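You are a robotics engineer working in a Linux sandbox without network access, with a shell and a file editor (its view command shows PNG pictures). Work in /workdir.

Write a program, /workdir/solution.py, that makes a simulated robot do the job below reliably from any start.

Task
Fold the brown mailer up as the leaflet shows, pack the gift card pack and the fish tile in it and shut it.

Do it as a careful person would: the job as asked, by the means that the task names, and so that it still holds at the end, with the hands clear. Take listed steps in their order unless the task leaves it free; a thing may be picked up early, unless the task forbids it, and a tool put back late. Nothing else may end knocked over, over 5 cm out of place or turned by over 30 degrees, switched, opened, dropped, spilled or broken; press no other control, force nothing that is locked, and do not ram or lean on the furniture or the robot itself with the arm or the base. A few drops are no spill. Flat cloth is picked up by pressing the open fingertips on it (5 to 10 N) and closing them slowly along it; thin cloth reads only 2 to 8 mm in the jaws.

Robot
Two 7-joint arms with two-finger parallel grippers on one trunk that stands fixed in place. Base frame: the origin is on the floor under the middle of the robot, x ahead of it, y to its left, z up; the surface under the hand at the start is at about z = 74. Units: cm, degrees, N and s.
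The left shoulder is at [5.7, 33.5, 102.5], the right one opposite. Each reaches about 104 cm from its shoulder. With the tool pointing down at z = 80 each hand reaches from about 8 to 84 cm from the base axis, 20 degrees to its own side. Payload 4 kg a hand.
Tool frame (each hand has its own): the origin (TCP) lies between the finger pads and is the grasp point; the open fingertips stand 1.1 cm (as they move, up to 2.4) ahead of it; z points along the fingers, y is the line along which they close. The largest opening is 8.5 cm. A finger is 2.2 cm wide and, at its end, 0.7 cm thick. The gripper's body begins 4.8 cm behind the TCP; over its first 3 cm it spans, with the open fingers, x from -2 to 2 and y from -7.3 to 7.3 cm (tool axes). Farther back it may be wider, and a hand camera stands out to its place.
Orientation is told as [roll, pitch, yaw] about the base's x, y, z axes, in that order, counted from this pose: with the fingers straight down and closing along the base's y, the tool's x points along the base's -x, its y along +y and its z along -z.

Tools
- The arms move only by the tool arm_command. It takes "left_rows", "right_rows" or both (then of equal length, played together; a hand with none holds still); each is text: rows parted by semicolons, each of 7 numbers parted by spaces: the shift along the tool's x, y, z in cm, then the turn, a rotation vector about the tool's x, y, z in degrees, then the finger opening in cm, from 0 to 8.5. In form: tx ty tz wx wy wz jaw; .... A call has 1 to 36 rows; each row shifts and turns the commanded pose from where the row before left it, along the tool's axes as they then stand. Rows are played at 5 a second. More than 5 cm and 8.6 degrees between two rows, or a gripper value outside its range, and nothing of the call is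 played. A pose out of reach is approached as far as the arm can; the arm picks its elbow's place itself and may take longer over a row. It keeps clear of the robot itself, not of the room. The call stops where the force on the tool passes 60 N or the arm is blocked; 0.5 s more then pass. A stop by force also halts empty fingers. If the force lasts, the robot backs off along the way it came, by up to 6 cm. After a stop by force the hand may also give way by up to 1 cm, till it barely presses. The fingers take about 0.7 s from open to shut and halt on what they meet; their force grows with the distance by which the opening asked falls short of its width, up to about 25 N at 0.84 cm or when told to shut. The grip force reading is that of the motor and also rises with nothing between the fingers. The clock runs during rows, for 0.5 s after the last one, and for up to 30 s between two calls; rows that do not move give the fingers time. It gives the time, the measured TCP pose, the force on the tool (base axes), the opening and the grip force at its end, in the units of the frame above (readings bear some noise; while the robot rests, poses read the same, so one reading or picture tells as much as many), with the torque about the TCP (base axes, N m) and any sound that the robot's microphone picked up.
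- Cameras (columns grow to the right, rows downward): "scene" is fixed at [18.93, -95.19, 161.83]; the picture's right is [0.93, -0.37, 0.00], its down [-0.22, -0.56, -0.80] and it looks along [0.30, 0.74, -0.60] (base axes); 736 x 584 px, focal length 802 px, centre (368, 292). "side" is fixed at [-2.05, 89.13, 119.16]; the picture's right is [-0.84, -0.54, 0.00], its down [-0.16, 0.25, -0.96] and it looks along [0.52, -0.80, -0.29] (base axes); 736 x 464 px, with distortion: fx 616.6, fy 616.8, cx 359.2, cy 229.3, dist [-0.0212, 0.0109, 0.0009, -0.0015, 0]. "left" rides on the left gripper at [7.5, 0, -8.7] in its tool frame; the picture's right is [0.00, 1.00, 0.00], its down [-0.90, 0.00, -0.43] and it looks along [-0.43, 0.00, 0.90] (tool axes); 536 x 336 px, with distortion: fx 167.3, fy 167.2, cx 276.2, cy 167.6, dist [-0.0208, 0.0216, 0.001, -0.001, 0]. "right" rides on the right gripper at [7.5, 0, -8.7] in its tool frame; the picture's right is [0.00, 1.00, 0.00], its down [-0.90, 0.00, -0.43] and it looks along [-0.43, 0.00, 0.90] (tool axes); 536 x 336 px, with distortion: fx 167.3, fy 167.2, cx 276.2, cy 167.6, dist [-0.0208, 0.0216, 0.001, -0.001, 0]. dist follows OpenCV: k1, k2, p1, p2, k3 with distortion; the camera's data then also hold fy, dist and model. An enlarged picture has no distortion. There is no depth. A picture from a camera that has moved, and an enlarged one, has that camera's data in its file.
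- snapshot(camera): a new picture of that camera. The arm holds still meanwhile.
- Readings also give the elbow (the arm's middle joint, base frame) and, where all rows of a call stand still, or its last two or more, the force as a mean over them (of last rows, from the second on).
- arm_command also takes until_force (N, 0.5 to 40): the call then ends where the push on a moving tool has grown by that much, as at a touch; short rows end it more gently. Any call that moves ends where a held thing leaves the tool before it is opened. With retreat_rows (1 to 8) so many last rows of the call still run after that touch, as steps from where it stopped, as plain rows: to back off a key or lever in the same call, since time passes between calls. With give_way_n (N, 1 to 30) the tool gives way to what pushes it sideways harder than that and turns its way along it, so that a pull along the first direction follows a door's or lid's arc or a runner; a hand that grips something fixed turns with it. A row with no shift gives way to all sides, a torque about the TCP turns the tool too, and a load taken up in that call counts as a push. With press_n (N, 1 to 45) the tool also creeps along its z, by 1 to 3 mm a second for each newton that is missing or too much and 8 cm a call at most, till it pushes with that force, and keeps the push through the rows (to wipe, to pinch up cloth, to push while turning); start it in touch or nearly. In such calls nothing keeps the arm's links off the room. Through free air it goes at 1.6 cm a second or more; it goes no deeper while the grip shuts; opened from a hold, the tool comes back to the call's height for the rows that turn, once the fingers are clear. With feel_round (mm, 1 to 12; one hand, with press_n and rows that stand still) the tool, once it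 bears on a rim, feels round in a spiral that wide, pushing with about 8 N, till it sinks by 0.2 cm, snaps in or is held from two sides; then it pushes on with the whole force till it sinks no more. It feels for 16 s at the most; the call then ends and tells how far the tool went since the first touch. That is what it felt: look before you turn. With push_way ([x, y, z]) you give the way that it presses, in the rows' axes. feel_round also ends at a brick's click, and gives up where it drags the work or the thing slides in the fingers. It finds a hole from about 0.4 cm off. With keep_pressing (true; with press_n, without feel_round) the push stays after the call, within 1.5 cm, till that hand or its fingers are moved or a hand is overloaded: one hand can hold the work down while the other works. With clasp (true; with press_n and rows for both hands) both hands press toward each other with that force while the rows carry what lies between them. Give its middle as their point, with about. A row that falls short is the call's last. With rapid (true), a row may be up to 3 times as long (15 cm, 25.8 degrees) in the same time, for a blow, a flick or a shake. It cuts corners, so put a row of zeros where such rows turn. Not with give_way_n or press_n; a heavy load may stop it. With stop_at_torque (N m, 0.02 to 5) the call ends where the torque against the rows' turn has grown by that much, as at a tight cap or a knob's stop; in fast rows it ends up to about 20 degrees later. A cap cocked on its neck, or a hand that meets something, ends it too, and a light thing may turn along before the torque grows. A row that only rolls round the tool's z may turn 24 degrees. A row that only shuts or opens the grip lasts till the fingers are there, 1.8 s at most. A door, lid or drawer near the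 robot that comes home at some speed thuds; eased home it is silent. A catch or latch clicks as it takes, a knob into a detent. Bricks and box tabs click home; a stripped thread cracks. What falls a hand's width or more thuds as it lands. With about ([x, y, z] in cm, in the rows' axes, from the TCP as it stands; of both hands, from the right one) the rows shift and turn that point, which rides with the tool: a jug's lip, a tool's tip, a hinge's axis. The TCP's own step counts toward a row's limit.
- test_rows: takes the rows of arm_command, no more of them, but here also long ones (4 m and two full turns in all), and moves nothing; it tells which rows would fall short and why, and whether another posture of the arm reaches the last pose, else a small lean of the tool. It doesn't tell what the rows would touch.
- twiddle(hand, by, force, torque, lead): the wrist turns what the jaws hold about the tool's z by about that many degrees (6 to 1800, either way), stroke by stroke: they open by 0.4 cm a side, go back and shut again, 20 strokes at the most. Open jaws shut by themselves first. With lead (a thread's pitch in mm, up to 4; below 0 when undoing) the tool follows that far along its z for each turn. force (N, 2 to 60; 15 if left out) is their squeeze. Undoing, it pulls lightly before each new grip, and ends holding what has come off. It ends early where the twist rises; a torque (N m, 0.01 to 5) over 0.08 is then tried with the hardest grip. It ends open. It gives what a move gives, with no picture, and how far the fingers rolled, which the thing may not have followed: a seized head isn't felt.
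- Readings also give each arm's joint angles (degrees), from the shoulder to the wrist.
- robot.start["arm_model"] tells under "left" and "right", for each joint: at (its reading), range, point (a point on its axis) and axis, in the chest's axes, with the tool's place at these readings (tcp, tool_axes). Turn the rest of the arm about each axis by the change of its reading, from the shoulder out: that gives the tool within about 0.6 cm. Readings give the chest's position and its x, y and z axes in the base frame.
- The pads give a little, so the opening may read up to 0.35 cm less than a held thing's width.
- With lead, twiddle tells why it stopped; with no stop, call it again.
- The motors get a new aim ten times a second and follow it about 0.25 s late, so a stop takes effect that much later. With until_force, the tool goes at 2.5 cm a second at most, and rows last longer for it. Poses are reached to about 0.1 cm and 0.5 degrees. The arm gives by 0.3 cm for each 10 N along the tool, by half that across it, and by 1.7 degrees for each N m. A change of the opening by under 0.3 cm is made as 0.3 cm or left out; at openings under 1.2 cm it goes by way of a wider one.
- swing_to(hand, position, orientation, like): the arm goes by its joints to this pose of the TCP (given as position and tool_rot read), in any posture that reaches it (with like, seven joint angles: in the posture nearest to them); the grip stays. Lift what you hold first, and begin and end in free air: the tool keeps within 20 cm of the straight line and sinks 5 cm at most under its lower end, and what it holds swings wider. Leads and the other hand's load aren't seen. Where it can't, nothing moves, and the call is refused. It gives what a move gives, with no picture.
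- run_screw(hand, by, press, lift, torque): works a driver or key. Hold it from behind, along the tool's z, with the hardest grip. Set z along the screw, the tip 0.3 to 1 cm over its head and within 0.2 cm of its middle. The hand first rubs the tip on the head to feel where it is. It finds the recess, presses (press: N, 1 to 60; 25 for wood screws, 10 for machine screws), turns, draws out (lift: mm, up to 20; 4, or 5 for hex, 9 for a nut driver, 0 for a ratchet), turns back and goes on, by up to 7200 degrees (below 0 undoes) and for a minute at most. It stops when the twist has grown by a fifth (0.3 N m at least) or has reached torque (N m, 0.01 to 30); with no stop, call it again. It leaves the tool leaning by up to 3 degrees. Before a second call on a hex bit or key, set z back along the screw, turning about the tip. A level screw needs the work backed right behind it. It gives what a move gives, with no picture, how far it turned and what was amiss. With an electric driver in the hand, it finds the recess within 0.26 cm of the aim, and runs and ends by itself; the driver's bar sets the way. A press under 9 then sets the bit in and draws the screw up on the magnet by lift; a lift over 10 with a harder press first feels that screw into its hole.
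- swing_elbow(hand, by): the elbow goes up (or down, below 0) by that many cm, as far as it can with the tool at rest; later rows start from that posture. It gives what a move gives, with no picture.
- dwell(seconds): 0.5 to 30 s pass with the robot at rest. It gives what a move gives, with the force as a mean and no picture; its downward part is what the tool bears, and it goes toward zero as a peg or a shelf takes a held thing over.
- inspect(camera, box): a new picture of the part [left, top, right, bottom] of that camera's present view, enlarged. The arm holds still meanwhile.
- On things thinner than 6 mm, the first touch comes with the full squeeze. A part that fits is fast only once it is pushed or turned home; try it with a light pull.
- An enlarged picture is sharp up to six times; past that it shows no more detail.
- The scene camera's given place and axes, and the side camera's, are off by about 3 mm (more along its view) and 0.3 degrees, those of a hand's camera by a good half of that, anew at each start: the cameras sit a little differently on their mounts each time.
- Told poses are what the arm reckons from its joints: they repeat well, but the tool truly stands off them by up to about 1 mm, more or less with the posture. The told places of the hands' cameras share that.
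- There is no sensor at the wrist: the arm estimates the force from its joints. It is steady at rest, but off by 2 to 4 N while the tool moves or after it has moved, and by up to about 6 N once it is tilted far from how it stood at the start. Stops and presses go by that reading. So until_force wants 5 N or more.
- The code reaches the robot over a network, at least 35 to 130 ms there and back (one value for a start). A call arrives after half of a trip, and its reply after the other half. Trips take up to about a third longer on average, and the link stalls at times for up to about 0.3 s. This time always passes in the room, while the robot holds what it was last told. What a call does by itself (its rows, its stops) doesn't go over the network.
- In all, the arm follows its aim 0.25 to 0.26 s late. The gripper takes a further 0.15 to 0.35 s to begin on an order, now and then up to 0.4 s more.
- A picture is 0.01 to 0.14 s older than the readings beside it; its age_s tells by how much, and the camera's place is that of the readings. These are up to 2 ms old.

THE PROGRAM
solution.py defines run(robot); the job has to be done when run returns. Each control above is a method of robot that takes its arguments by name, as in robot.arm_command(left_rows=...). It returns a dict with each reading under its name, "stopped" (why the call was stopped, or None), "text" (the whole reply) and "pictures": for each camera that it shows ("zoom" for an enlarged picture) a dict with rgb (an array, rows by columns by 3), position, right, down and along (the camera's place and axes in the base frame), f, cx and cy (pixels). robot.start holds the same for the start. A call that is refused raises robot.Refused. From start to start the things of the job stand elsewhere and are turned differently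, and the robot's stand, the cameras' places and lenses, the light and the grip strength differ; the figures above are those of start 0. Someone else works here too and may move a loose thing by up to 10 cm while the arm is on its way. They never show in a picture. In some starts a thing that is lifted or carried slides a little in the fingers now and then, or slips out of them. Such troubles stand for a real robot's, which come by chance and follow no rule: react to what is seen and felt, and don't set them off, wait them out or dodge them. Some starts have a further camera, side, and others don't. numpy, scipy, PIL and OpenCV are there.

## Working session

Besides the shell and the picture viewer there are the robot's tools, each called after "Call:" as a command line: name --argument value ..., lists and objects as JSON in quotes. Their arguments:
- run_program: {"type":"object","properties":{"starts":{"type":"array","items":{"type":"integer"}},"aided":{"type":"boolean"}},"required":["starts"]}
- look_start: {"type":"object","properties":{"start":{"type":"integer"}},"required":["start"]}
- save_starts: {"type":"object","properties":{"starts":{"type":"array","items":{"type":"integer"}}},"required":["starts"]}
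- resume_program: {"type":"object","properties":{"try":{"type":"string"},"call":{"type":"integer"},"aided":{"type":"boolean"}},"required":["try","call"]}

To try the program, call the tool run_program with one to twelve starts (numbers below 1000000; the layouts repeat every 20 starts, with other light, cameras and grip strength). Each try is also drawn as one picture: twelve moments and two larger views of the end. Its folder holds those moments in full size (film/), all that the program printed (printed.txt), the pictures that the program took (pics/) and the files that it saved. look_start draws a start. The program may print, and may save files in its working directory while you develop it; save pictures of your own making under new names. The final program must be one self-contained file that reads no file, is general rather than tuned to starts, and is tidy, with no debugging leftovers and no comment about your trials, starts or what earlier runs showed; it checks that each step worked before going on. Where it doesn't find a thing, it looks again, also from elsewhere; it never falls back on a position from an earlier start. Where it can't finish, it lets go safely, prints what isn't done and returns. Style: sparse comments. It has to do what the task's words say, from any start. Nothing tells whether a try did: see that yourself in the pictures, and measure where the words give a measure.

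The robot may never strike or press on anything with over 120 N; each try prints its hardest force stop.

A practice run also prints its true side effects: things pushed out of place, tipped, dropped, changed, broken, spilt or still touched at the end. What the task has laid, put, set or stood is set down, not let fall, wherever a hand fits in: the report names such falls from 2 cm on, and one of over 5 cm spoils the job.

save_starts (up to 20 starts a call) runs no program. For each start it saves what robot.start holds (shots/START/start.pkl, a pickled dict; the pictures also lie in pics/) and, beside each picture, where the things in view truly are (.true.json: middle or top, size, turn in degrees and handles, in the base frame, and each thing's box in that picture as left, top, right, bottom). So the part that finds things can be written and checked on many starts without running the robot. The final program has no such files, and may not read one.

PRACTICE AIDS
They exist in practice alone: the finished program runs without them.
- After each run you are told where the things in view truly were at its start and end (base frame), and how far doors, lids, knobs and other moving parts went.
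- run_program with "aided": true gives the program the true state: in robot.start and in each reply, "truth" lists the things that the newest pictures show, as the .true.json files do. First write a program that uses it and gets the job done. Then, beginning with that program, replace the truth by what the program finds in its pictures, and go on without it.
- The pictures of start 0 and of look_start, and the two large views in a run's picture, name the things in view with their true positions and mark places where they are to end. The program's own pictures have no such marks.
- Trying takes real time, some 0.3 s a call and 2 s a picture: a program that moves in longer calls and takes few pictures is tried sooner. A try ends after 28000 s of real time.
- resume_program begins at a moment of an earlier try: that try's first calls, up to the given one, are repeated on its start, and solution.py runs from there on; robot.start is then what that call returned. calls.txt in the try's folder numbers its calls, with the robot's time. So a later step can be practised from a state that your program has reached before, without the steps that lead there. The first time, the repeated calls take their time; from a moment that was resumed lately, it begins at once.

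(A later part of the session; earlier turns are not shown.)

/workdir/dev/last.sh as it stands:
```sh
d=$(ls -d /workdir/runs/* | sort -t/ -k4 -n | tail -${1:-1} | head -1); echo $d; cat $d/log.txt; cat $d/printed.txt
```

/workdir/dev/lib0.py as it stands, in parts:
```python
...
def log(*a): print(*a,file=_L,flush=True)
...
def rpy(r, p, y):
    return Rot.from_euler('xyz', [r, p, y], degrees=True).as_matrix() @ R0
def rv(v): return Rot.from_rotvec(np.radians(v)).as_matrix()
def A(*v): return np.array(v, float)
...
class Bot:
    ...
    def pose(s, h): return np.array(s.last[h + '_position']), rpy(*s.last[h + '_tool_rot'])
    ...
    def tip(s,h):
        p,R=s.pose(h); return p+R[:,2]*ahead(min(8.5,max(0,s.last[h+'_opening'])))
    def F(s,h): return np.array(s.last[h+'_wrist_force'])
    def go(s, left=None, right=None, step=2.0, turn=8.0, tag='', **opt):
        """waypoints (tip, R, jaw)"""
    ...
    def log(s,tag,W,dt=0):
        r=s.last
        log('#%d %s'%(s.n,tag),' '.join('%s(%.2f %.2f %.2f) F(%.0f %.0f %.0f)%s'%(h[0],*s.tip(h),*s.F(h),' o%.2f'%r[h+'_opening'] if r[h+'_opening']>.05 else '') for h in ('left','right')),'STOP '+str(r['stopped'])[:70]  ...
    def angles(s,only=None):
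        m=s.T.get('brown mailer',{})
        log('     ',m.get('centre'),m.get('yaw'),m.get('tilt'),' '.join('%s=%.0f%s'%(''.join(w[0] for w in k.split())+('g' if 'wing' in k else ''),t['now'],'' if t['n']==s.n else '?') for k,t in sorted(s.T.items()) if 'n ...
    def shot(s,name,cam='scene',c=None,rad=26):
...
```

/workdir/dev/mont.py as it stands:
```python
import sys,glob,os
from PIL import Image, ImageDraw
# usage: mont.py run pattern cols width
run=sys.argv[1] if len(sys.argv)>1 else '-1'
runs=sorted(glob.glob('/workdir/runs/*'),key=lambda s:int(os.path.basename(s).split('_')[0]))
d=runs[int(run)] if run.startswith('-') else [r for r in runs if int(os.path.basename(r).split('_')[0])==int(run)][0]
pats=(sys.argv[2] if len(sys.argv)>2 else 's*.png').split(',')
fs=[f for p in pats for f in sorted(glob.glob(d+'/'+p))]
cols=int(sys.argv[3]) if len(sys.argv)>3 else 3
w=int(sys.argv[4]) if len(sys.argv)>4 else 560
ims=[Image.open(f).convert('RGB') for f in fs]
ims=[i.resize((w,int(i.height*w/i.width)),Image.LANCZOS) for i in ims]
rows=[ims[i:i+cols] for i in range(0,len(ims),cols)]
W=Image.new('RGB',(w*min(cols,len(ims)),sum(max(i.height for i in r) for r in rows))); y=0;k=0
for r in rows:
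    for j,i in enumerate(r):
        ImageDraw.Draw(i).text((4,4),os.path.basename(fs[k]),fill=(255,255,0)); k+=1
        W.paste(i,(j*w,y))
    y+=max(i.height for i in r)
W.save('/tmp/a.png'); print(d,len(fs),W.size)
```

Call:
run_program --starts '[19]' --aided true

```text
start 19: the program ran to its end; ended at 17 s after 14 calls; force stops 0; side effects: mailer is still touched; picture: runs/005_start19/film.png
truly, at the start (base frame, cm): brown mailer middle [42.6, 3.7, 74.1], turned -90.0 degrees; gift card pack middle [72.9, -19.5, 74.8], turned 13.0 degrees; brown mailer inside top [43.0, 3.7, 74.3], turned -90.0 degrees; fish tile middle [68.4, 24.0, 74.8], turned 93.0 degrees; brown mailer right back ear middle [51.7, -8.6, 74.1], turned to 0.0 degrees (shut 90.0, open 0.0); brown mailer right inner wall middle [42.5, -16.0, 74.1], turned to 0.0 degrees (shut 90.0, open 0.0); brown mailer right wall top middle [42.6, -12.6, 74.1], turned to 0.0 degrees (shut 90.0, open 0.0); brown mailer left inner wall middle [42.7, 23.3, 74.1], turned to 0.0 degrees (shut 90.0, open 0.0); brown mailer left back ear middle [51.8, 15.8, 74.1], turned to 0.0 degrees (shut 90.0, open 0.0); brown mailer left wall top middle [42.7, 19.9, 74.1], turned to 0.0 degrees (shut 90.0, open 0.0); brown mailer right outer wall middle [42.6, -9.2, 74.1], turned to 0.0 degrees (shut 90.0, open 0.0); brown mailer left outer wall middle [42.7, 16.6, 74.1], turned to 0.0 degrees (shut 90.0, open 0.0); brown mailer right lid wing middle [61.0, -7.4, 74.1], turned to 0.0 degrees (shut 90.0, open 0.0); brown mailer left lid wing middle [61.1, 14.5, 74.1], turned to 0.0 degrees (shut 90.0, open 0.0); brown mailer left front ear middle [33.6, 15.9, 74.1], turned to -0.0 degrees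 (shut 90.0, open 0.0); brown mailer back wall middle [51.9, 3.6, 74.1], turned to -0.0 degrees (shut 90.0, open 0.0)
truly, at the end (base frame, cm): brown mailer middle [42.8, 3.6, 74.1], turned -90.0 degrees; gift card pack middle [72.9, -19.5, 74.8], turned 13.0 degrees; brown mailer inside top [43.2, 3.6, 74.3], turned -90.0 degrees; fish tile middle [68.4, 24.0, 74.8], turned 93.0 degrees; brown mailer left outer wall middle [42.7, 16.5, 74.1], turned to 0.0 degrees (shut 90.0, open 0.0); brown mailer back wall middle [52.0, 3.6, 74.1], turned to 0.0 degrees (shut 90.0, open 0.0); brown mailer left back ear middle [51.8, 15.9, 74.1], turned to 0.0 degrees (shut 90.0, open 0.0); brown mailer front wall middle [33.6, 3.5, 74.2], turned to 0.1 degrees (shut 90.0, open 0.0); brown mailer left wall top middle [42.7, 19.9, 74.2], turned to -0.0 degrees (shut 90.0, open 0.0); brown mailer right front ear middle [33.8, -8.7, 74.2], turned to 0.0 degrees (shut 90.0, open 0.0); brown mailer left front ear middle [33.6, 15.8, 74.2], turned to 0.0 degrees (shut 90.0, open 0.0); brown mailer left inner wall middle [42.7, 23.2, 74.2], turned to -0.0 degrees (shut 90.0, open 0.0); brown mailer left lid wing middle [61.1, 14.7, 74.1], turned to 0.0 degrees (shut 90.0, open 0.0); brown mailer lid middle [61.0, 3.7, 74.2], turned to -0.0 degrees (shut 90.0, open 0.0); brown mailer right outer wall middle [42.9, -9.3, 74.1], turned to 0.0 degrees (shut 90.0, open 0.0); brown mailer right back ear middle [51.9, -8.6, 74.2], turned to 0.0 degrees (shut 90.0, open 0.0)
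truly, parts that move: brown mailer right back ear turns from 90 (shut) to 0 (open) degrees: 0 at the start, 0 to 0 on the way, 0 at the end; brown mailer right inner wall turns from 90 (shut) to 0 (open) degrees: 0 at the start, 0 to 0 on the way, 0 at the end; brown mailer right wall top turns from 90 (shut) to 0 (open) degrees: 0 at the start, 0 to 0 on the way, 0 at the end; brown mailer left inner wall turns from 90 (shut) to 0 (open) degrees: 0 at the start, 0 to 0 on the way, -0 at the end; brown mailer left back ear turns from 90 (shut) to 0 (open) degrees: 0 at the start, 0 to 0 on the way, 0 at the end; brown mailer left wall top turns from 90 (shut) to 0 (open) degrees: 0 at the start, 0 to 0 on the way, -0 at the end; brown mailer right outer wall turns from 90 (shut) to 0 (open) degrees: 0 at the start, 0 to 0 on the way, 0 at the end; brown mailer left outer wall turns from 90 (shut) to 0 (open) degrees: 0 at the start, 0 to 0 on the way, 0 at the end
```

```bash
cd /workdir; sh dev/last.sh; python3 dev/mont.py -1 's*.png' 2 600
```

```text
/workdir/runs/005_start19
#1  l(44.58 8.74 75.97) F(1 0 0) r(27.94 -2.04 79.03) F(1 0 1)  
#2  l(44.66 8.65 74.32) F(-0 2 8) r(27.95 -2.05 74.14) F(-0 -1 3)  
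#3  l(44.66 8.65 74.32) F(-0 2 8) r(29.20 -2.04 74.08) F(-2 2 2)  
#4  l(44.67 8.64 74.33) F(0 2 8) r(29.28 -2.02 74.13) F(-2 2 2)  
      [42.7, 3.6, 74.1] -90.0 0 
#5  l(44.72 8.62 74.32) F(0 2 8) r(29.35 -2.04 74.14) F(-3 1 2)  
      [42.7, 3.6, 74.1] -90.0 0 
#6  l(44.76 8.62 74.30) F(1 2 8) r(29.45 -2.04 74.12) F(-3 1 2)  
      [42.8, 3.6, 74.1] -90.0 0 
#7 5 l(44.76 8.62 74.30) F(1 2 8) r(29.49 -2.05 74.59) F(-0 0 0)  
      [42.8, 3.6, 74.1] -90.0 0 
#8 10 l(44.76 8.62 74.30) F(1 2 8) r(29.51 -2.01 75.01) F(-1 2 1)  
      [42.8, 3.6, 74.1] -90.0 0 
#9 20 l(44.76 8.62 74.30) F(1 2 8) r(29.86 -2.07 75.86) F(-1 1 0)  
      [42.8, 3.6, 74.1] -90.0 0 
#10 30 l(44.76 8.62 74.30) F(1 2 8) r(30.22 -1.98 76.64) F(-1 0 1)  
      [42.8, 3.6, 74.1] -90.0 0 
#11 45 l(44.76 8.62 74.30) F(1 2 8) r(31.23 -2.06 77.76) F(-2 0 2)  
      [42.8, 3.6, 74.1] -90.0 0 
#13  l(44.76 8.62 74.30) F(1 2 8) r(27.12 -2.09 77.81) F(0 1 2)  
      [42.8, 3.6, 74.1] -90.0 0 
/workdir/runs/005_start19 2 (1200, 375)
```

```bash
cd /workdir; cat > dev/e2.py <<'EOF'
def run(robot):
    b=Bot(robot)
    D=rpy(0,0,0); L=rpy(-25,0,0)
    c=A(42.6,3.7,74)
    b.go(left=(c+A(2,5,2),L,0),right=((28,-4,79),D,0),step=3)
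    b.go(left=(c+A(2,5,-.4),L,0),step=1)
    def edge(): return b.T['brown mailer']['centre'][0]-12.2
    def trial(R,jaw,off,pre,z=74.03):
        log('TRIAL',off,pre)
        x=edge()+off[0]
        q=lambda x,z:(A(x,-4,z+off[1]),R,jaw)
        b.go(right=[q(x-1,79),q(x-1,z)],step=1.5)
        b.go(right=q(x+pre,z),step=.2); b.angles()
        for th in (6,20):
            t=np.radians(th)
            b.go(right=q(x+pre+6.1*(1-np.cos(t)),z+6*np.sin(t)),step=.2,tag=str(th)); b.angles()
        b.shot('b',cam='side',c=(33,-4,76),rad=12)
        b.go(right=[q(x-1.5,z+2),q(x-1.5,79)],step=1); b.angles()
        return b.T['front wall']['now']>2
    if trial(D,0,(-1.1,0),.5): return
    if trial(rpy(0,0,90),0,(-.75,0),.5): return
    if trial(rpy(-4,0,90),8.5,(4.25,.3),.5): return
EOF
cat dev/lib0.py dev/e2.py > solution.py
```

```text
(no output)
```

Call:
run_program --starts '[19]' --aided true

```text
start 19: the program ran to its end; ended at 37 s after 20 calls; force stops 0; side effects: mailer is still touched; picture: runs/006_start19/film.png
truly, at the start (base frame, cm): brown mailer middle [42.6, 3.7, 74.1], turned -90.0 degrees; gift card pack middle [72.9, -19.5, 74.8], turned 13.0 degrees; brown mailer inside top [43.0, 3.7, 74.3], turned -90.0 degrees; fish tile middle [68.4, 24.0, 74.8], turned 93.0 degrees; brown mailer right back ear middle [51.7, -8.6, 74.1], turned to 0.0 degrees (shut 90.0, open 0.0); brown mailer right inner wall middle [42.5, -16.0, 74.1], turned to 0.0 degrees (shut 90.0, open 0.0); brown mailer right wall top middle [42.6, -12.6, 74.1], turned to 0.0 degrees (shut 90.0, open 0.0); brown mailer left inner wall middle [42.7, 23.3, 74.1], turned to 0.0 degrees (shut 90.0, open 0.0); brown mailer left back ear middle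 [51.8, 15.8, 74.1], turned to 0.0 degrees (shut 90.0, open 0.0); brown mailer left wall top middle [42.7, 19.9, 74.1], turned to 0.0 degrees (shut 90.0, open 0.0); brown mailer right outer wall middle [42.6, -9.2, 74.1], turned to 0.0 degrees (shut 90.0, open 0.0); brown mailer left outer wall middle [42.7, 16.6, 74.1], turned to 0.0 degrees (shut 90.0, open 0.0); brown mailer right lid wing middle [61.0, -7.4, 74.1], turned to 0.0 degrees (shut 90.0, open 0.0); brown mailer left lid wing middle [61.1, 14.5, 74.1], turned to 0.0 degrees (shut 90.0, open 0.0); brown mailer left front ear middle [33.6, 15.9, 74.1], turned to -0.0 degrees (shut 90.0, open 0.0); brown mailer back wall middle [51.9, 3.6, 74.1], turned to -0.0 degrees (shut 90.0, open 0.0)
truly, at the end (base frame, cm): brown mailer middle [42.9, 3.6, 74.1], turned -89.0 degrees; gift card pack middle [72.9, -19.5, 74.8], turned 13.0 degrees; brown mailer inside top [43.3, 3.6, 74.3], turned -89.0 degrees; fish tile middle [68.4, 24.0, 74.8], turned 93.0 degrees; brown mailer left outer wall middle [42.7, 16.5, 74.1], turned to 0.0 degrees (shut 90.0, open 0.0); brown mailer right front ear middle [34.0, -8.8, 74.2], turned to 0.0 degrees (shut 90.0, open 0.0); brown mailer left back ear middle [51.8, 15.9, 74.2], turned to 0.0 degrees (shut 90.0, open 0.0); brown mailer back wall middle [52.1, 3.7, 74.1], turned to 0.0 degrees (shut 90.0, open 0.0); brown mailer front wall middle [33.7, 3.4, 74.2], turned to 0.0 degrees (shut 90.0, open 0.0); brown mailer left wall top middle [42.7, 19.8, 74.2], turned to -0.0 degrees (shut 90.0, open 0.0); brown mailer right outer wall middle [43.1, -9.3, 74.2], turned to 0.0 degrees (shut 90.0, open 0.0); brown mailer left front ear middle [33.7, 15.7, 74.2], turned to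 0.0 degrees (shut 90.0, open 0.0); brown mailer left inner wall middle [42.6, 23.2, 74.2], turned to -0.0 degrees (shut 90.0, open 0.0); brown mailer right wall top middle [43.2, -12.7, 74.2], turned to -0.0 degrees (shut 90.0, open 0.0); brown mailer right inner wall middle [43.2, -16.1, 74.2], turned to -0.0 degrees (shut 90.0, open 0.0); brown mailer left lid wing middle [61.1, 14.8, 74.1], turned to 0.0 degrees (shut 90.0, open 0.0)
truly, parts that move: brown mailer right back ear turns from 90 (shut) to 0 (open) degrees: 0 at the start, 0 to 0 on the way, 0 at the end; brown mailer right inner wall turns from 90 (shut) to 0 (open) degrees: 0 at the start, 0 to 0 on the way, -0 at the end; brown mailer right wall top turns from 90 (shut) to 0 (open) degrees: 0 at the start, 0 to 0 on the way, -0 at the end; brown mailer left inner wall turns from 90 (shut) to 0 (open) degrees: 0 at the start, 0 to 0 on the way, -0 at the end; brown mailer left back ear turns from 90 (shut) to 0 (open) degrees: 0 at the start, 0 to 0 on the way, 0 at the end; brown mailer left wall top turns from 90 (shut) to 0 (open) degrees: 0 at the start, 0 to 0 on the way, -0 at the end; brown mailer right outer wall turns from 90 (shut) to 0 (open) degrees: 0 at the start, 0 to 0.1 on the way, 0 at the end; brown mailer left outer wall turns from 90 (shut) to 0 (open) degrees: 0 at the start, 0 to 0 on the way, 0 at the end
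```

```bash
cd /workdir; sh dev/last.sh; python3 dev/mont.py -1 's*.png' 3 500
```

```text
/workdir/runs/006_start19
#1  l(44.54 8.74 76.04) F(0 0 -0) r(27.96 -4.04 79.04) F(1 0 1)  
#2  l(44.62 8.75 74.32) F(-3 3 15) r(27.93 -4.04 79.04) F(1 0 1)  
TRIAL (-1.1, 0) 0.5
#3  l(44.63 8.74 74.32) F(-3 3 16) r(28.24 -4.07 74.03) F(-0 1 2)  
#4  l(44.71 8.72 74.29) F(-2 3 15) r(29.53 -4.14 74.08) F(-5 -1 3)  
      [42.8, 3.6, 74.1] -89.0 0 
#5 6 l(44.74 8.69 74.30) F(-1 3 16) r(29.84 -4.01 74.72) F(-0 -0 1)  
      [42.9, 3.6, 74.1] -89.0 0 
#6 20 l(44.74 8.69 74.30) F(-1 3 16) r(30.20 -4.04 76.13) F(0 0 0)  
      [42.9, 3.6, 74.1] -89.0 0 
#8  l(44.74 8.69 74.30) F(-1 3 16) r(27.74 -3.97 79.12) F(0 -0 1)  
      [42.9, 3.6, 74.1] -89.0 0 
TRIAL (-0.75, 0) 0.5
#9  l(44.76 8.69 74.30) F(-1 3 16) r(29.04 -3.99 74.15) F(-1 -0 1)  
#10  l(44.76 8.69 74.30) F(-1 3 15) r(30.47 -3.98 74.24) F(-2 -1 4)  
      [42.9, 3.6, 74.1] -89.0 0 
#11 6 l(44.76 8.69 74.30) F(-1 3 15) r(30.52 -3.97 74.73) F(0 1 0)  
      [42.9, 3.6, 74.1] -89.0 0 
#12 20 l(44.76 8.68 74.30) F(-1 3 16) r(30.85 -4.03 76.19) F(0 1 0)  
      [42.9, 3.6, 74.1] -89.0 0 
#14  l(44.76 8.68 74.30) F(-1 3 15) r(28.43 -4.06 79.12) F(0 1 0)  
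      [42.9, 3.6, 74.1] -89.0 0 
TRIAL (4.25, 0.3) 0.5
#15  l(44.76 8.68 74.30) F(-1 3 16) r(33.89 -4.02 74.41) F(-1 0 2) o8.50  
#16  l(44.76 8.68 74.30) F(-1 3 15) r(35.36 -4.00 74.54) F(-2 -1 5) o8.50  
      [42.9, 3.6, 74.1] -89.0 0 
#17 6 l(44.76 8.68 74.30) F(-1 3 16) r(35.50 -4.06 75.06) F(-1 0 1) o8.50  
      [42.9, 3.6, 74.1] -89.0 0 
#18 20 l(44.76 8.68 74.30) F(-1 3 16) r(35.78 -4.02 76.50) F(-1 1 1) o8.50  
      [42.9, 3.6, 74.1] -89.0 0 
#20  l(44.76 8.68 74.30) F(-1 3 15) r(33.48 -4.05 79.41) F(0 0 1) o8.50  
      [42.9, 3.6, 74.1] -89.0 0 
/workdir/runs/006_start19 3 (1500, 313)
```

View /tmp/a.png

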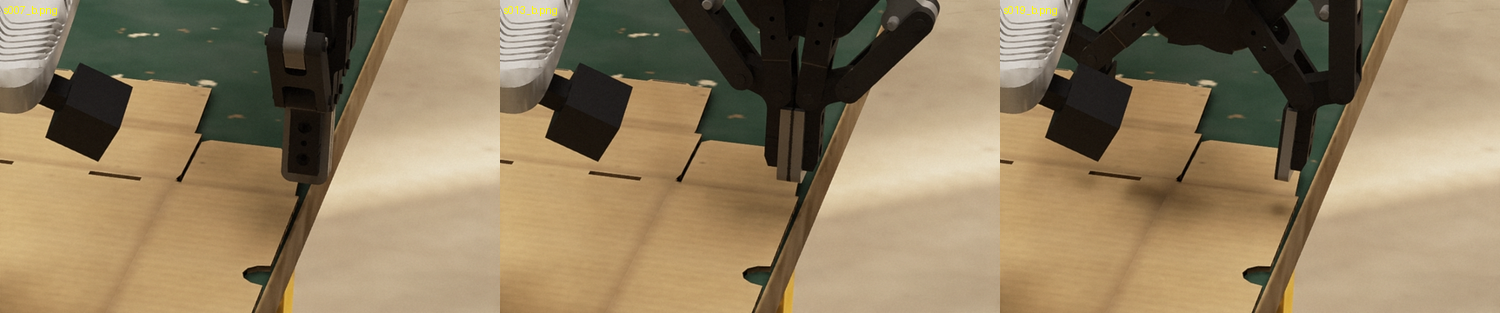

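```bash
cd /workdir; cat > dev/e2.py <<'EOF'
def run(robot):
    b=Bot(robot)
    D=rpy(0,0,0); L=rpy(-25,0,0)
    c=A(42.6,3.7,74)
    def touch(h,xy,R,jaw=0,z0=75.6,tag=''):
        g=lambda z,**k: b.go(**{h:(A(*xy,z),R,jaw)},**k)
        n=len(open('log.txt').read())
        g(z0,step=3); g(z0-3,until_force=6,step=.5); z=b.tip(h)[2]; g(z-.2); t=b.tip(h); F=b.F(h); g(z0)
        print(tag,'z %.2f'%t[2],F)
    touch('right',(42.6,-4),D,tag='card')
    for r in (0,10,20,30,45,55): touch('right',(44,-26),rpy(r,0,0),tag='roll%d'%r)
    for r in (10,20,30,45): touch('right',(48,-26),rpy(0,-r,0),tag='pitch%d'%r)
    for r in (0,5,15,30,45): touch('right',(48,-28),rpy(r,0,0),8.5,z0=75.6+4.5*np.sin(np.radians(r)),tag='open roll%d'%r)
    b.go(left=(c+A(2,0,2),L,0),right=((40,-22,82),D,0),step=3)
    b.go(left=(c+A(2,0,-.1),L,0),step=1)
    log('DRAG')
    b.go(left=(c+A(-2,0,-.1),L,0),step=.5); b.angles()
    b.go(left=(c+A(-2,0,-.4),L,0),step=.5)
    R=rpy(0,-30,0)
    b.go(right=[((24,-8,82),D,0),((23,-4,76),R,0),((23,-4,72),R,0)])
    m=A(*b.T['brown mailer']['centre']); H=A(m[0]-6.15,-4,74.15)
    def at(th,r=4.5,off=1.1):
        t=np.radians(th); return H+A(-np.cos(t),0,np.sin(t))*r+A(-np.sin(t),0,-np.cos(t))*off
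    b.go(right=(at(-10,5.5),R,0),step=1); b.angles()
    for top in (30,60,90,120,150):
        b.go(right=[(at(t),R,0) for t in range(0,top+1,10)],step=1,tag=str(top)); b.angles()
        if top>=90: b.shot('b',cam='side',c=(33,0,78),rad=20)
        b.go(right=[(at(t),R,0) for t in range(top,-1,-10)],step=1,tag='back'); b.angles()
    robot.dwell(seconds=20); b.go(right=(None,None,None)); b.angles()
EOF
cat dev/lib0.py dev/e2.py > solution.py
```

```text
(no output)
```

Call:
run_program --starts '[19]' --aided true

```text
start 19: the program ran to its end; ended at 131 s after 85 calls; force stops 0; side effects: mailer is still touched; picture: runs/007_start19/film.png
truly, at the start (base frame, cm): brown mailer middle [42.6, 3.7, 74.1], turned -90.0 degrees; gift card pack middle [72.9, -19.5, 74.8], turned 13.0 degrees; brown mailer inside top [43.0, 3.7, 74.3], turned -90.0 degrees; fish tile middle [68.4, 24.0, 74.8], turned 93.0 degrees; brown mailer right back ear middle [51.7, -8.6, 74.1], turned to 0.0 degrees (shut 90.0, open 0.0); brown mailer right inner wall middle [42.5, -16.0, 74.1], turned to 0.0 degrees (shut 90.0, open 0.0); brown mailer right wall top middle [42.6, -12.6, 74.1], turned to 0.0 degrees (shut 90.0, open 0.0); brown mailer left inner wall middle [42.7, 23.3, 74.1], turned to 0.0 degrees (shut 90.0, open 0.0); brown mailer left back ear middle [51.8, 15.8, 74.1], turned to 0.0 degrees (shut 90.0, open 0.0); brown mailer left wall top middle [42.7, 19.9, 74.1], turned to 0.0 degrees (shut 90.0, open 0.0); brown mailer right outer wall middle [42.6, -9.2, 74.1], turned to 0.0 degrees (shut 90.0, open 0.0); brown mailer left outer wall middle [42.7, 16.6, 74.1], turned to 0.0 degrees (shut 90.0, open 0.0); brown mailer right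 lid wing middle [61.0, -7.4, 74.1], turned to 0.0 degrees (shut 90.0, open 0.0); brown mailer left lid wing middle [61.1, 14.5, 74.1], turned to 0.0 degrees (shut 90.0, open 0.0); brown mailer left front ear middle [33.6, 15.9, 74.1], turned to -0.0 degrees (shut 90.0, open 0.0); brown mailer back wall middle [51.9, 3.6, 74.1], turned to -0.0 degrees (shut 90.0, open 0.0)
truly, at the end (base frame, cm): brown mailer middle [41.4, 3.4, 74.1], turned -87.0 degrees; gift card pack middle [72.9, -19.5, 74.8], turned 13.0 degrees; brown mailer inside top [41.8, 3.4, 74.3], turned -87.0 degrees; fish tile middle [68.4, 24.0, 74.8], turned 93.0 degrees; brown mailer front wall middle [34.1, 3.1, 76.9], turned to 67.8 degrees (shut 90.0, open 0.0); brown mailer right front ear middle [34.7, -9.1, 76.9], turned to 0.0 degrees (shut 90.0, open 0.0); brown mailer back wall middle [50.6, 3.8, 74.1], turned to 0.0 degrees (shut 90.0, open 0.0); brown mailer left outer wall middle [40.8, 16.3, 74.2], turned to 0.1 degrees (shut 90.0, open 0.0); brown mailer left front ear middle [33.6, 15.3, 76.9], turned to -0.0 degrees (shut 90.0, open 0.0); brown mailer right outer wall middle [42.0, -9.5, 74.2], turned to 0.0 degrees (shut 90.0, open 0.0); brown mailer left back ear middle [49.9, 16.0, 74.2], turned to 0.0 degrees (shut 90.0, open 0.0); brown mailer left wall top middle [40.7, 19.7, 74.2], turned to -0.0 degrees (shut 90.0, open 0.0); brown mailer right wall top middle [42.1, -12.8, 74.2], turned to -0.0 degrees (shut 90.0, open 0.0); brown mailer right back ear middle [51.0, -8.4, 74.2], turned to 0.0 degrees (shut 90.0, open 0.0); brown mailer right inner wall middle [42.3, -16.2, 74.2], turned to -0.0 degrees (shut 90.0, open 0.0); brown mailer left inner wall middle [40.5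, 23.0, 74.2], turned to -0.0 degrees (shut 90.0, open 0.0)
truly, parts that move: brown mailer right back ear turns from 90 (shut) to 0 (open) degrees: 0 at the start, 0 to 0 on the way, 0 at the end; brown mailer right inner wall turns from 90 (shut) to 0 (open) degrees: 0 at the start, 0 to 0 on the way, -0 at the end; brown mailer right wall top turns from 90 (shut) to 0 (open) degrees: 0 at the start, 0 to 0 on the way, -0 at the end; brown mailer left inner wall turns from 90 (shut) to 0 (open) degrees: 0 at the start, 0 to 0 on the way, -0 at the end; brown mailer left back ear turns from 90 (shut) to 0 (open) degrees: 0 at the start, 0 to 0 on the way, 0 at the end; brown mailer left wall top turns from 90 (shut) to 0 (open) degrees: 0 at the start, 0 to 0 on the way, -0 at the end; brown mailer right outer wall turns from 90 (shut) to 0 (open) degrees: 0 at the start, 0 to 0.1 on the way, 0 at the end; brown mailer left outer wall turns from 90 (shut) to 0 (open) degrees: 0 at the start, 0 to 0.2 on the way, 0.1 at the end
card z 74.26 [ 0.4 -2.1  6.3]
roll0 z 73.96 [-0.7  0.1  6.7]
roll10 z 74.02 [-2.   0.9  7.7]
roll20 z 74.13 [-1.1 -2.7  8. ]
roll30 z 74.17 [-0.4  0.9  7.2]
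roll45 z 74.33 [-0.7  0.6  7.8]
roll55 z 74.53 [-1.2 -1.3  6.3]
pitch10 z 74.15 [0.2 1.2 6.3]
pitch20 z 74.35 [-0.3  0.9  6.4]
pitch30 z 74.54 [0.3 2.4 7.7]
pitch45 z 74.61 [-0.9  0.9  3.5]
open roll0 z 74.00 [0.2 0.9 2.2]
open roll5 z 74.34 [-0.9  0.2  5.7]
open roll15 z 75.15 [1.7 0.7 4.6]
open roll30 z 76.19 [-0.5 -1.7  5. ]
open roll45 z 77.22 [ 0.3 -1.9  5.2]
```

```bash
cd /workdir; sh dev/last.sh | sed -n '/DRAG/,$p'; python3 dev/mont.py -1 's*.png' 3 500
```

```text
DRAG
#67  l(40.99 3.70 74.36) F(5 1 7) r(40.02 -21.95 81.98) F(-1 1 1)  
      [40.8, 3.4, 74.1] -90.0 0 
#68  l(40.98 3.70 74.31) F(3 2 14) r(40.01 -21.95 81.98) F(-0 1 1)  
#69  l(40.98 3.69 74.31) F(3 2 14) r(22.99 -3.96 71.94) F(-1 1 2)  
#70  l(41.02 3.68 74.33) F(3 2 13) r(29.10 -4.08 71.92) F(-7 0 2)  
      [41.2, 3.4, 74.1] -89.0 0 fw=2
#71 30 l(41.14 3.71 74.31) F(5 2 12) r(30.02 -4.07 75.18) F(-4 -0 -3)  
      [41.4, 3.5, 74.1] -88.0 0 fw=30
#72 back l(41.15 3.70 74.31) F(5 1 12) r(29.83 -3.99 73.57) F(-8 -1 18)  
      [41.4, 3.5, 74.1] -88.0 0 fw=18
#73 60 l(41.14 3.70 74.31) F(5 1 12) r(31.33 -3.96 77.34) F(-4 2 -2)  
      [41.4, 3.4, 74.1] -88.0 0 fw=52
#74 back l(41.14 3.70 74.31) F(5 1 12) r(30.09 -4.02 73.71) F(-5 -2 24)  
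      [41.4, 3.4, 74.1] -88.0 0 fw=23
#75 90 l(41.14 3.69 74.31) F(5 1 12) r(33.45 -3.93 78.46) F(-5 0 -0)  
      [41.4, 3.4, 74.1] -88.0 0 fw=78
#77 back l(41.14 3.69 74.31) F(5 1 12) r(30.00 -3.99 73.69) F(-6 -1 21)  
      [41.4, 3.4, 74.1] -88.0 0 fw=38
#78 120 l(41.14 3.68 74.31) F(5 1 12) r(35.77 -3.89 78.54) F(-5 3 2)  
      [41.4, 3.4, 74.1] -87.0 0 fw=105
#80 back l(41.13 3.68 74.31) F(5 1 12) r(30.06 -3.98 73.70) F(-4 -1 21)  
      [41.4, 3.4, 74.1] -87.0 0 fw=52
#81 150 l(41.12 3.67 74.31) F(5 1 12) r(37.94 -3.87 77.44) F(-4 3 4)  
      [41.4, 3.4, 74.1] -87.0 0 fw=132
#83 back l(41.12 3.67 74.31) F(5 1 12) r(30.05 -3.95 73.70) F(-4 0 20)  
      [41.4, 3.4, 74.1] -87.0 0 fw=68
#84  l(41.08 3.62 74.30) F(5 1 12) r(30.05 -3.95 73.69) F(-4 0 21)  
      [41.4, 3.4, 74.1] -87.0 0 fw=68
card z 74.26 [ 0.4 -2.1  6.3]
roll0 z 73.96 [-0.7  0.1  6.7]
roll10 z 74.02 [-2.   0.9  7.7]
roll20 z 74.13 [-1.1 -2.7  8. ]
roll30 z 74.17 [-0.4  0.9  7.2]
roll45 z 74.33 [-0.7  0.6  7.8]
roll55 z 74.53 [-1.2 -1.3  6.3]
pitch10 z 74.15 [0.2 1.2 6.3]
pitch20 z 74.35 [-0.3  0.9  6.4]
pitch30 z 74.54 [0.3 2.4 7.7]
pitch45 z 74.61 [-0.9  0.9  3.5]
open roll0 z 74.00 [0.2 0.9 2.2]
open roll5 z 74.34 [-0.9  0.2  5.7]
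open roll15 z 75.15 [1.7 0.7 4.6]
open roll30 z 76.19 [-0.5 -1.7  5. ]
open roll45 z 77.22 [ 0.3 -1.9  5.2]
/workdir/runs/007_start19 3 (1500, 313)
```

View /tmp/a.png

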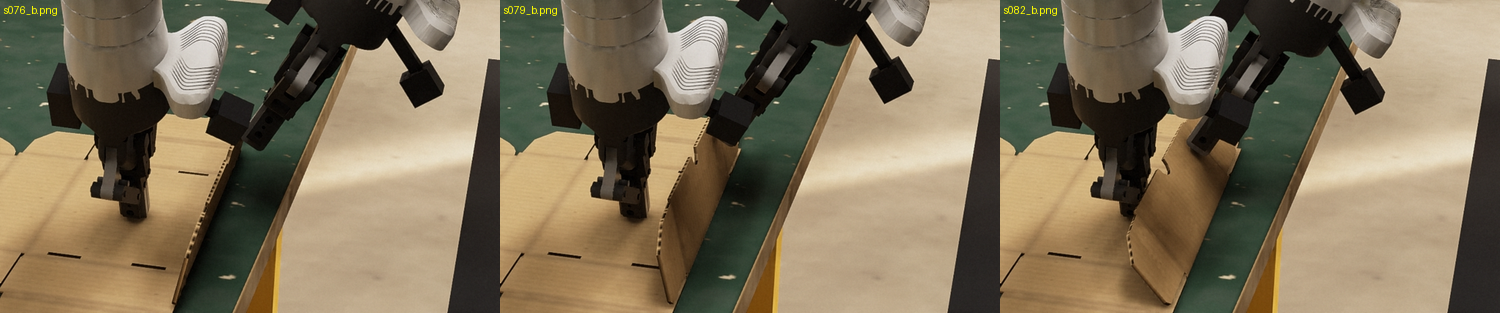

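```bash
cd /workdir; cat >> dev/lib0.py <<'EOF'
class Frame:
    def __init__(s,b=None,c=None,yaw=None):
        if b is not None:
            m=b.T['brown mailer']; c=m['centre']; yaw=m['yaw']
            if 'left inner wall' in b.T and 'right outer wall' in b.T and b.T['left outer wall']['n']==b.T['right outer wall']['n']==m['n']:
                d=A(*b.T['right outer wall']['pivot'])-A(*b.T['left outer wall']['pivot']); yaw=np.degrees(np.arctan2(d[1],d[0]))
        s.c=A(c[0],c[1],73.97); s.yaw=yaw; s.R=rv([0,0,yaw]); s.Q=rv([0,0,yaw+90])
    def __call__(s,u,v,z): return s.c+s.R@A(u,v,z)
    def o(s,r,p,y): return s.Q@rpy(r,p,y)
EOF
cat > dev/e2.py <<'EOF'
def run(robot):
    b=Bot(robot)
    f=Frame(b); D=f.o(0,0,0)
    b.go(left=(f(-2,0,2),D,0),right=(f(28,0,6),D,0),step=3)
    b.go(left=(f(-2,0,0),D,0),step=1)
    b.go(left=(f(-2,3,0),D,0),step=.5,tag='drag'); b.angles()
    b.go(left=(f(-2,3,2),D,0),step=1)
    f=Frame(b); L=f.o(-20,0,0)
    b.go(left=[(f(0,0,2),L,0),(f(0,0,-.4),L,0)],step=1)
    def trial(name,uv,d,R,jaw,off,pre=.4):
        log('TRIAL',name)
        f=Frame(b); d=A(*d); uv=A(*uv)
        q=lambda s,z:(f(*(uv+d*(s+off[0])),z+off[1]),R,jaw)
        b.go(right=[(b.tip('right')*A(1,1,0)+A(0,0,80),None,None),q(-1,5),q(-1,1)],step=2)
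        b.go(right=q(-1,-.15),step=.4)
        b.go(right=q(pre,-.12),step=.2); b.angles()
        b.go(right=q(pre+.15,1.0),step=.2); b.angles()
        b.go(right=q(pre+.5,2.2),step=.2); b.angles()
        b.shot('b',cam='side',c=f(*uv,1),rad=12)
        b.go(right=[q(-1.5,2),q(-1.5,5)],step=1); b.angles()
    trial('side pad',(22.45,0),(-1,0),f.o(12,0,0),8.5,(4.25*np.cos(.21),4.6*np.sin(.21)))
    trial('side x',(22.45,0),(-1,0),f.o(0,0,90),0,(-1.1,0))
    trial('wing pad',(13.85,19.5),(-1,0),f.o(12,0,0),8.5,(4.25*np.cos(.21),4.6*np.sin(.21)))
    trial('ear pad',(15.2,-8.5),(-1,0),f.o(12,0,0),8.5,(4.25*np.cos(.21),4.6*np.sin(.21)))
    b.go(left=[(f(0,0,2),L,0),(f(-6,2,2),L,0),(f(-6,2,-.4),L,0)],step=1)
    trial('front pad',(5,-12.2),(0,1),f.o(12,0,-90),8.5,(4.25*np.cos(.21),4.6*np.sin(.21)),.6)
EOF
cat dev/lib0.py dev/e2.py > solution.py
```

```text
(no output)
```

Call:
run_program --starts '[19]' --aided true

```text
start 19: the program ran to its end; ended at 75 s after 41 calls; force stops 0; side effects: mailer is still touched; picture: runs/008_start19/film.png
truly, at the start (base frame, cm): brown mailer middle [42.6, 3.7, 74.1], turned -90.0 degrees; gift card pack middle [72.9, -19.5, 74.8], turned 13.0 degrees; brown mailer inside top [43.0, 3.7, 74.3], turned -90.0 degrees; fish tile middle [68.4, 24.0, 74.8], turned 93.0 degrees; brown mailer right back ear middle [51.7, -8.6, 74.1], turned to 0.0 degrees (shut 90.0, open 0.0); brown mailer right inner wall middle [42.5, -16.0, 74.1], turned to 0.0 degrees (shut 90.0, open 0.0); brown mailer right wall top middle [42.6, -12.6, 74.1], turned to 0.0 degrees (shut 90.0, open 0.0); brown mailer left inner wall middle [42.7, 23.3, 74.1], turned to 0.0 degrees (shut 90.0, open 0.0); brown mailer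 left back ear middle [51.8, 15.8, 74.1], turned to 0.0 degrees (shut 90.0, open 0.0); brown mailer left wall top middle [42.7, 19.9, 74.1], turned to 0.0 degrees (shut 90.0, open 0.0); brown mailer right outer wall middle [42.6, -9.2, 74.1], turned to 0.0 degrees (shut 90.0, open 0.0); brown mailer left outer wall middle [42.7, 16.6, 74.1], turned to 0.0 degrees (shut 90.0, open 0.0); brown mailer right lid wing middle [61.0, -7.4, 74.1], turned to 0.0 degrees (shut 90.0, open 0.0); brown mailer left lid wing middle [61.1, 14.5, 74.1], turned to 0.0 degrees (shut 90.0, open 0.0); brown mailer left front ear middle [33.6, 15.9, 74.1], turned to -0.0 degrees (shut 90.0, open 0.0); brown mailer back wall middle [51.9, 3.6, 74.1], turned to -0.0 degrees (shut 90.0, open 0.0)
truly, at the end (base frame, cm): brown mailer middle [44.3, 3.6, 74.1], turned -91.0 degrees; gift card pack middle [72.9, -19.5, 74.8], turned 13.0 degrees; brown mailer inside top [44.7, 3.6, 74.3], turned -91.0 degrees; fish tile middle [68.4, 24.0, 74.8], turned 93.0 degrees; brown mailer left outer wall middle [44.4, 16.5, 74.1], turned to 0.0 degrees (shut 90.0, open 0.0); brown mailer left back ear middle [53.5, 15.8, 74.1], turned to 0.0 degrees (shut 90.0, open 0.0); brown mailer left wall top middle [44.4, 19.9, 74.2], turned to -0.0 degrees (shut 90.0, open 0.0); brown mailer back wall middle [53.5, 3.5, 74.1], turned to 0.0 degrees (shut 90.0, open 0.0); brown mailer front wall middle [35.1, 3.7, 74.2], turned to 0.0 degrees (shut 90.0, open 0.0); brown mailer right front ear middle [35.1, -8.5, 74.2], turned to 0.0 degrees (shut 90.0, open 0.0); brown mailer left front ear middle [35.3, 15.9, 74.2], turned to 0.0 degrees (shut 90.0, open 0.0); brown mailer left inner wall middle [44.5, 23.2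, 74.2], turned to -0.0 degrees (shut 90.0, open 0.0); brown mailer right outer wall middle [44.1, -9.3, 74.1], turned to 0.0 degrees (shut 90.0, open 0.0); brown mailer left lid wing middle [62.7, 14.4, 74.2], turned to 0.0 degrees (shut 90.0, open 0.0); brown mailer right wall top middle [44.1, -12.7, 74.2], turned to 0.3 degrees (shut 90.0, open 0.0); brown mailer lid middle [62.5, 3.4, 74.2], turned to -0.0 degrees (shut 90.0, open 0.0)
truly, parts that move: brown mailer right back ear turns from 90 (shut) to 0 (open) degrees: 0 at the start, 0 to 0 on the way, 0 at the end; brown mailer right inner wall turns from 90 (shut) to 0 (open) degrees: 0 at the start, 0 to 7.3 on the way, 0.5 at the end; brown mailer right wall top turns from 90 (shut) to 0 (open) degrees: 0 at the start, 0 to 7.6 on the way, 0.3 at the end; brown mailer left inner wall turns from 90 (shut) to 0 (open) degrees: 0 at the start, 0 to 0 on the way, -0 at the end; brown mailer left back ear turns from 90 (shut) to 0 (open) degrees: 0 at the start, 0 to 0 on the way, 0 at the end; brown mailer left wall top turns from 90 (shut) to 0 (open) degrees: 0 at the start, 0 to 0 on the way, -0 at the end; brown mailer right outer wall turns from 90 (shut) to 0 (open) degrees: 0 at the start, 0 to 2.8 on the way, 0 at the end; brown mailer left outer wall turns from 90 (shut) to 0 (open) degrees: 0 at the start, 0 to 0 on the way, 0 at the end
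```

```bash
cd /workdir; sh dev/last.sh; python3 dev/mont.py -1 's*.png' 3 500
```

```text
/workdir/runs/008_start19
#1  l(42.58 5.70 75.97) F(1 1 0) r(42.38 -24.37 79.96) F(1 1 2)  
#2  l(42.59 5.71 74.26) F(-1 1 4) r(42.41 -24.33 80.01) F(1 1 2)  
#3 drag l(45.47 5.62 74.23) F(-2 0 6) r(42.40 -24.34 80.01) F(1 1 2)  
      [44.2, 3.6, 74.1] -91.0 0 
#4  l(45.58 5.72 75.98) F(1 0 -1) r(42.42 -24.33 80.00) F(1 1 2)  
#5  l(44.15 3.56 74.28) F(-2 2 14) r(42.39 -24.34 80.01) F(1 1 2)  
TRIAL side pad
#6  l(44.16 3.56 74.28) F(-2 2 14) r(43.96 -15.71 75.89) F(-1 1 3) o8.50  
#7  l(44.16 3.56 74.28) F(-2 2 14) r(44.00 -15.77 74.90) F(1 0 4) o8.57  
#8  l(44.16 3.56 74.28) F(-2 2 14) r(44.03 -14.55 74.90) F(1 -6 5) o8.57  
      [44.2, 3.6, 74.1] -91.0 0 
#9  l(44.17 3.56 74.28) F(-2 3 14) r(44.04 -14.52 75.89) F(0 -4 1) o8.50  
      [44.2, 3.6, 74.1] -91.0 0 riw=2 row=2 rwt=2
#10  l(44.17 3.56 74.28) F(-2 2 14) r(44.02 -14.21 77.12) F(-0 -5 2) o8.57  
      [44.2, 3.6, 74.1] -91.0 0 riw=7 row=3 rwt=8
#12  l(44.17 3.56 74.27) F(-2 2 14) r(43.89 -16.33 80.04) F(1 0 0) o8.50  
      [44.2, 3.6, 74.1] -91.0 0 riw=0
TRIAL side x
#13  l(44.18 3.55 74.28) F(-2 2 14) r(43.79 -20.98 77.60) F(-0 0 2)  
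#14  l(44.18 3.55 74.28) F(-2 2 14) r(43.68 -21.13 76.51) F(1 1 3)  
#15  l(44.18 3.55 74.28) F(-2 2 14) r(43.90 -19.61 76.50) F(-1 -0 1)  
      [44.2, 3.6, 74.1] -91.0 0 riw=0
#16  l(44.19 3.54 74.28) F(-2 2 14) r(43.87 -19.47 77.58) F(-0 0 2)  
      [44.3, 3.6, 74.1] -91.0 0 riw=0
#17  l(44.19 3.54 74.28) F(-2 2 14) r(43.86 -19.09 78.77) F(1 0 2)  
      [44.3, 3.6, 74.1] -91.0 0 riw=0
#19  l(44.19 3.54 74.28) F(-2 2 14) r(43.75 -21.53 81.56) F(-0 0 1)  
      [44.3, 3.6, 74.1] -91.0 0 riw=0
TRIAL wing pad
#20  l(44.20 3.53 74.29) F(-2 2 14) r(64.24 -8.38 78.45) F(0 1 2) o8.50  
#21  l(44.20 3.52 74.29) F(-2 2 14) r(64.14 -8.33 77.25) F(-0 0 3) o8.50  
#22  l(44.20 3.52 74.29) F(-2 2 14) r(64.26 -6.96 77.28) F(0 -2 2) o8.50  
      [44.3, 3.6, 74.1] -91.0 0 riw=0?
#23  l(44.20 3.52 74.29) F(-2 2 14) r(64.28 -6.80 78.44) F(-0 1 1) o8.50  
      [44.3, 3.6, 74.1] -91.0 0 riw=0?
#24  l(44.20 3.52 74.29) F(-2 2 14) r(64.31 -6.45 79.66) F(-0 -0 0) o8.50  
      [44.3, 3.6, 74.1] -91.0 0 riw=0?
#26  l(44.23 3.50 74.29) F(-1 2 15) r(64.18 -8.90 82.46) F(-1 -0 1) o8.50  
      [44.3, 3.6, 74.1] -91.0 0 riw=0?
TRIAL ear pad
#27  l(44.23 3.49 74.29) F(-1 2 15) r(36.06 -8.03 78.55) F(-0 0 4) o8.50  
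#28  l(44.23 3.49 74.29) F(-1 1 15) r(36.14 -7.99 77.40) F(-0 1 2) o8.50  
#29  l(44.23 3.49 74.29) F(-1 1 15) r(36.27 -6.64 77.45) F(-0 -0 1) o8.50  
      [44.3, 3.6, 74.1] -91.0 0 riw=0
#30  l(44.23 3.49 74.29) F(-1 1 15) r(36.26 -6.56 78.59) F(1 0 0) o8.50  
      [44.3, 3.6, 74.1] -91.0 0 riw=0
#31  l(44.24 3.49 74.29) F(-1 1 15) r(36.26 -6.22 79.76) F(-1 0 1) o8.50  
      [44.3, 3.6, 74.1] -91.0 0 riw=0
#33  l(44.24 3.49 74.29) F(-1 1 15) r(36.11 -8.57 82.63) F(-1 -1 1) o8.50  
      [44.3, 3.6, 74.1] -91.0 0 riw=0
#34  l(46.29 9.62 74.29) F(-2 2 16) r(36.09 -8.57 82.59) F(-1 -1 0) o8.50  
TRIAL front pad
#35  l(46.29 9.62 74.28) F(-1 2 16) r(35.93 -1.01 78.52) F(-1 0 2) o8.50  
#36  l(46.30 9.62 74.28) F(-1 2 16) r(36.00 -1.04 77.40) F(1 1 2) o8.50  
#37  l(46.30 9.61 74.28) F(-1 2 16) r(37.62 -1.15 77.46) F(-1 0 2) o8.50  
      [44.3, 3.6, 74.1] -91.0 0 riw=0
#38  l(46.30 9.61 74.28) F(-1 2 16) r(37.70 -1.19 78.60) F(-0 1 1) o8.50  
      [44.3, 3.6, 74.1] -91.0 0 riw=0
#39  l(46.30 9.61 74.28) F(-1 2 16) r(38.03 -1.17 79.87) F(-1 1 2) o8.50  
      [44.3, 3.6, 74.1] -91.0 0 riw=0
#41  l(46.31 9.61 74.28) F(-1 2 16) r(35.43 -0.99 82.63) F(-0 1 1) o8.50  
      [44.3, 3.6, 74.1] -91.0 0 riw=0?
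/workdir/runs/008_start19 5 (1500, 626)
```

View /tmp/a.png

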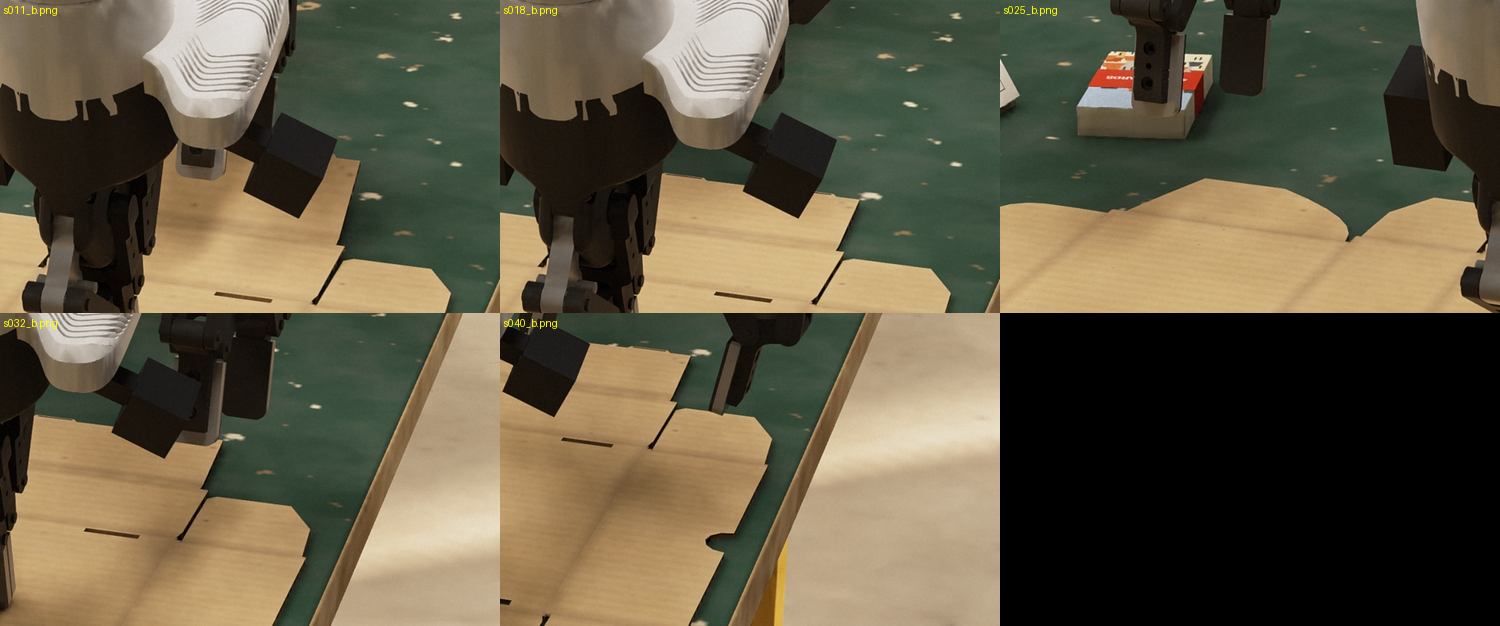

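```bash
cd /workdir; python3 - <<'EOF'
s=open('dev/lib0.py').read()
s=s.replace("[ (k,v) for k,v in r.items() if 'sound' in k or 'hear' in k or 'short' in k] or '')","[l[:200] for l in r['text'].split('\\n') if not l.startswith(('time_s','left_','right_','chest','left joints','right joints','stopped'))] or '', *['ERR%s %.2f'%(h[0],e) for h in ('left','right') for e in [np.linalg.norm(s.pose(h)[0]-s.cmd[h][0])] if e>.25])")
open('dev/lib0.py','w').write(s)
s=open('dev/e2.py').read()
s=s.replace("""    b.go(left=(f(-2,0,0),D,0),step=1)
    b.go(left=(f(-2,3,0),D,0),step=.5,tag='drag'); b.angles()
    b.go(left=(f(-2,3,2),D,0),step=1)
""","""    for z,st,jaw,d in ((-.4,.5,0,3),(-.8,.5,0,-3),(-.4,.15,0,3),(-.4,1.5,0,-3),(-.4,.5,8.5,3),(0.1,.5,8.5,-3),(-.4,.5,3,2)):
        f=Frame(b)
        b.go(left=[(f(0,4,2),D,jaw),(f(0,4,z),D,jaw)],step=1)
        b.go(left=(f(0,4+d,z),D,jaw),step=st,tag='drag'); b.angles()
        b.go(left=(f(0,4+d,2),D,jaw),step=1)
""").replace("[(f(0,0,2),L,0),(f(0,0,-.4),L,0)]","[(f(-5,0,2),L,0),(f(-5,0,-.4),L,0)]").replace("    trial('side pad'","    #trial('side pad'")
open('dev/e2.py','w').write(s)
EOF
cat dev/lib0.py dev/e2.py > solution.py
```

```text
(no output)
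```

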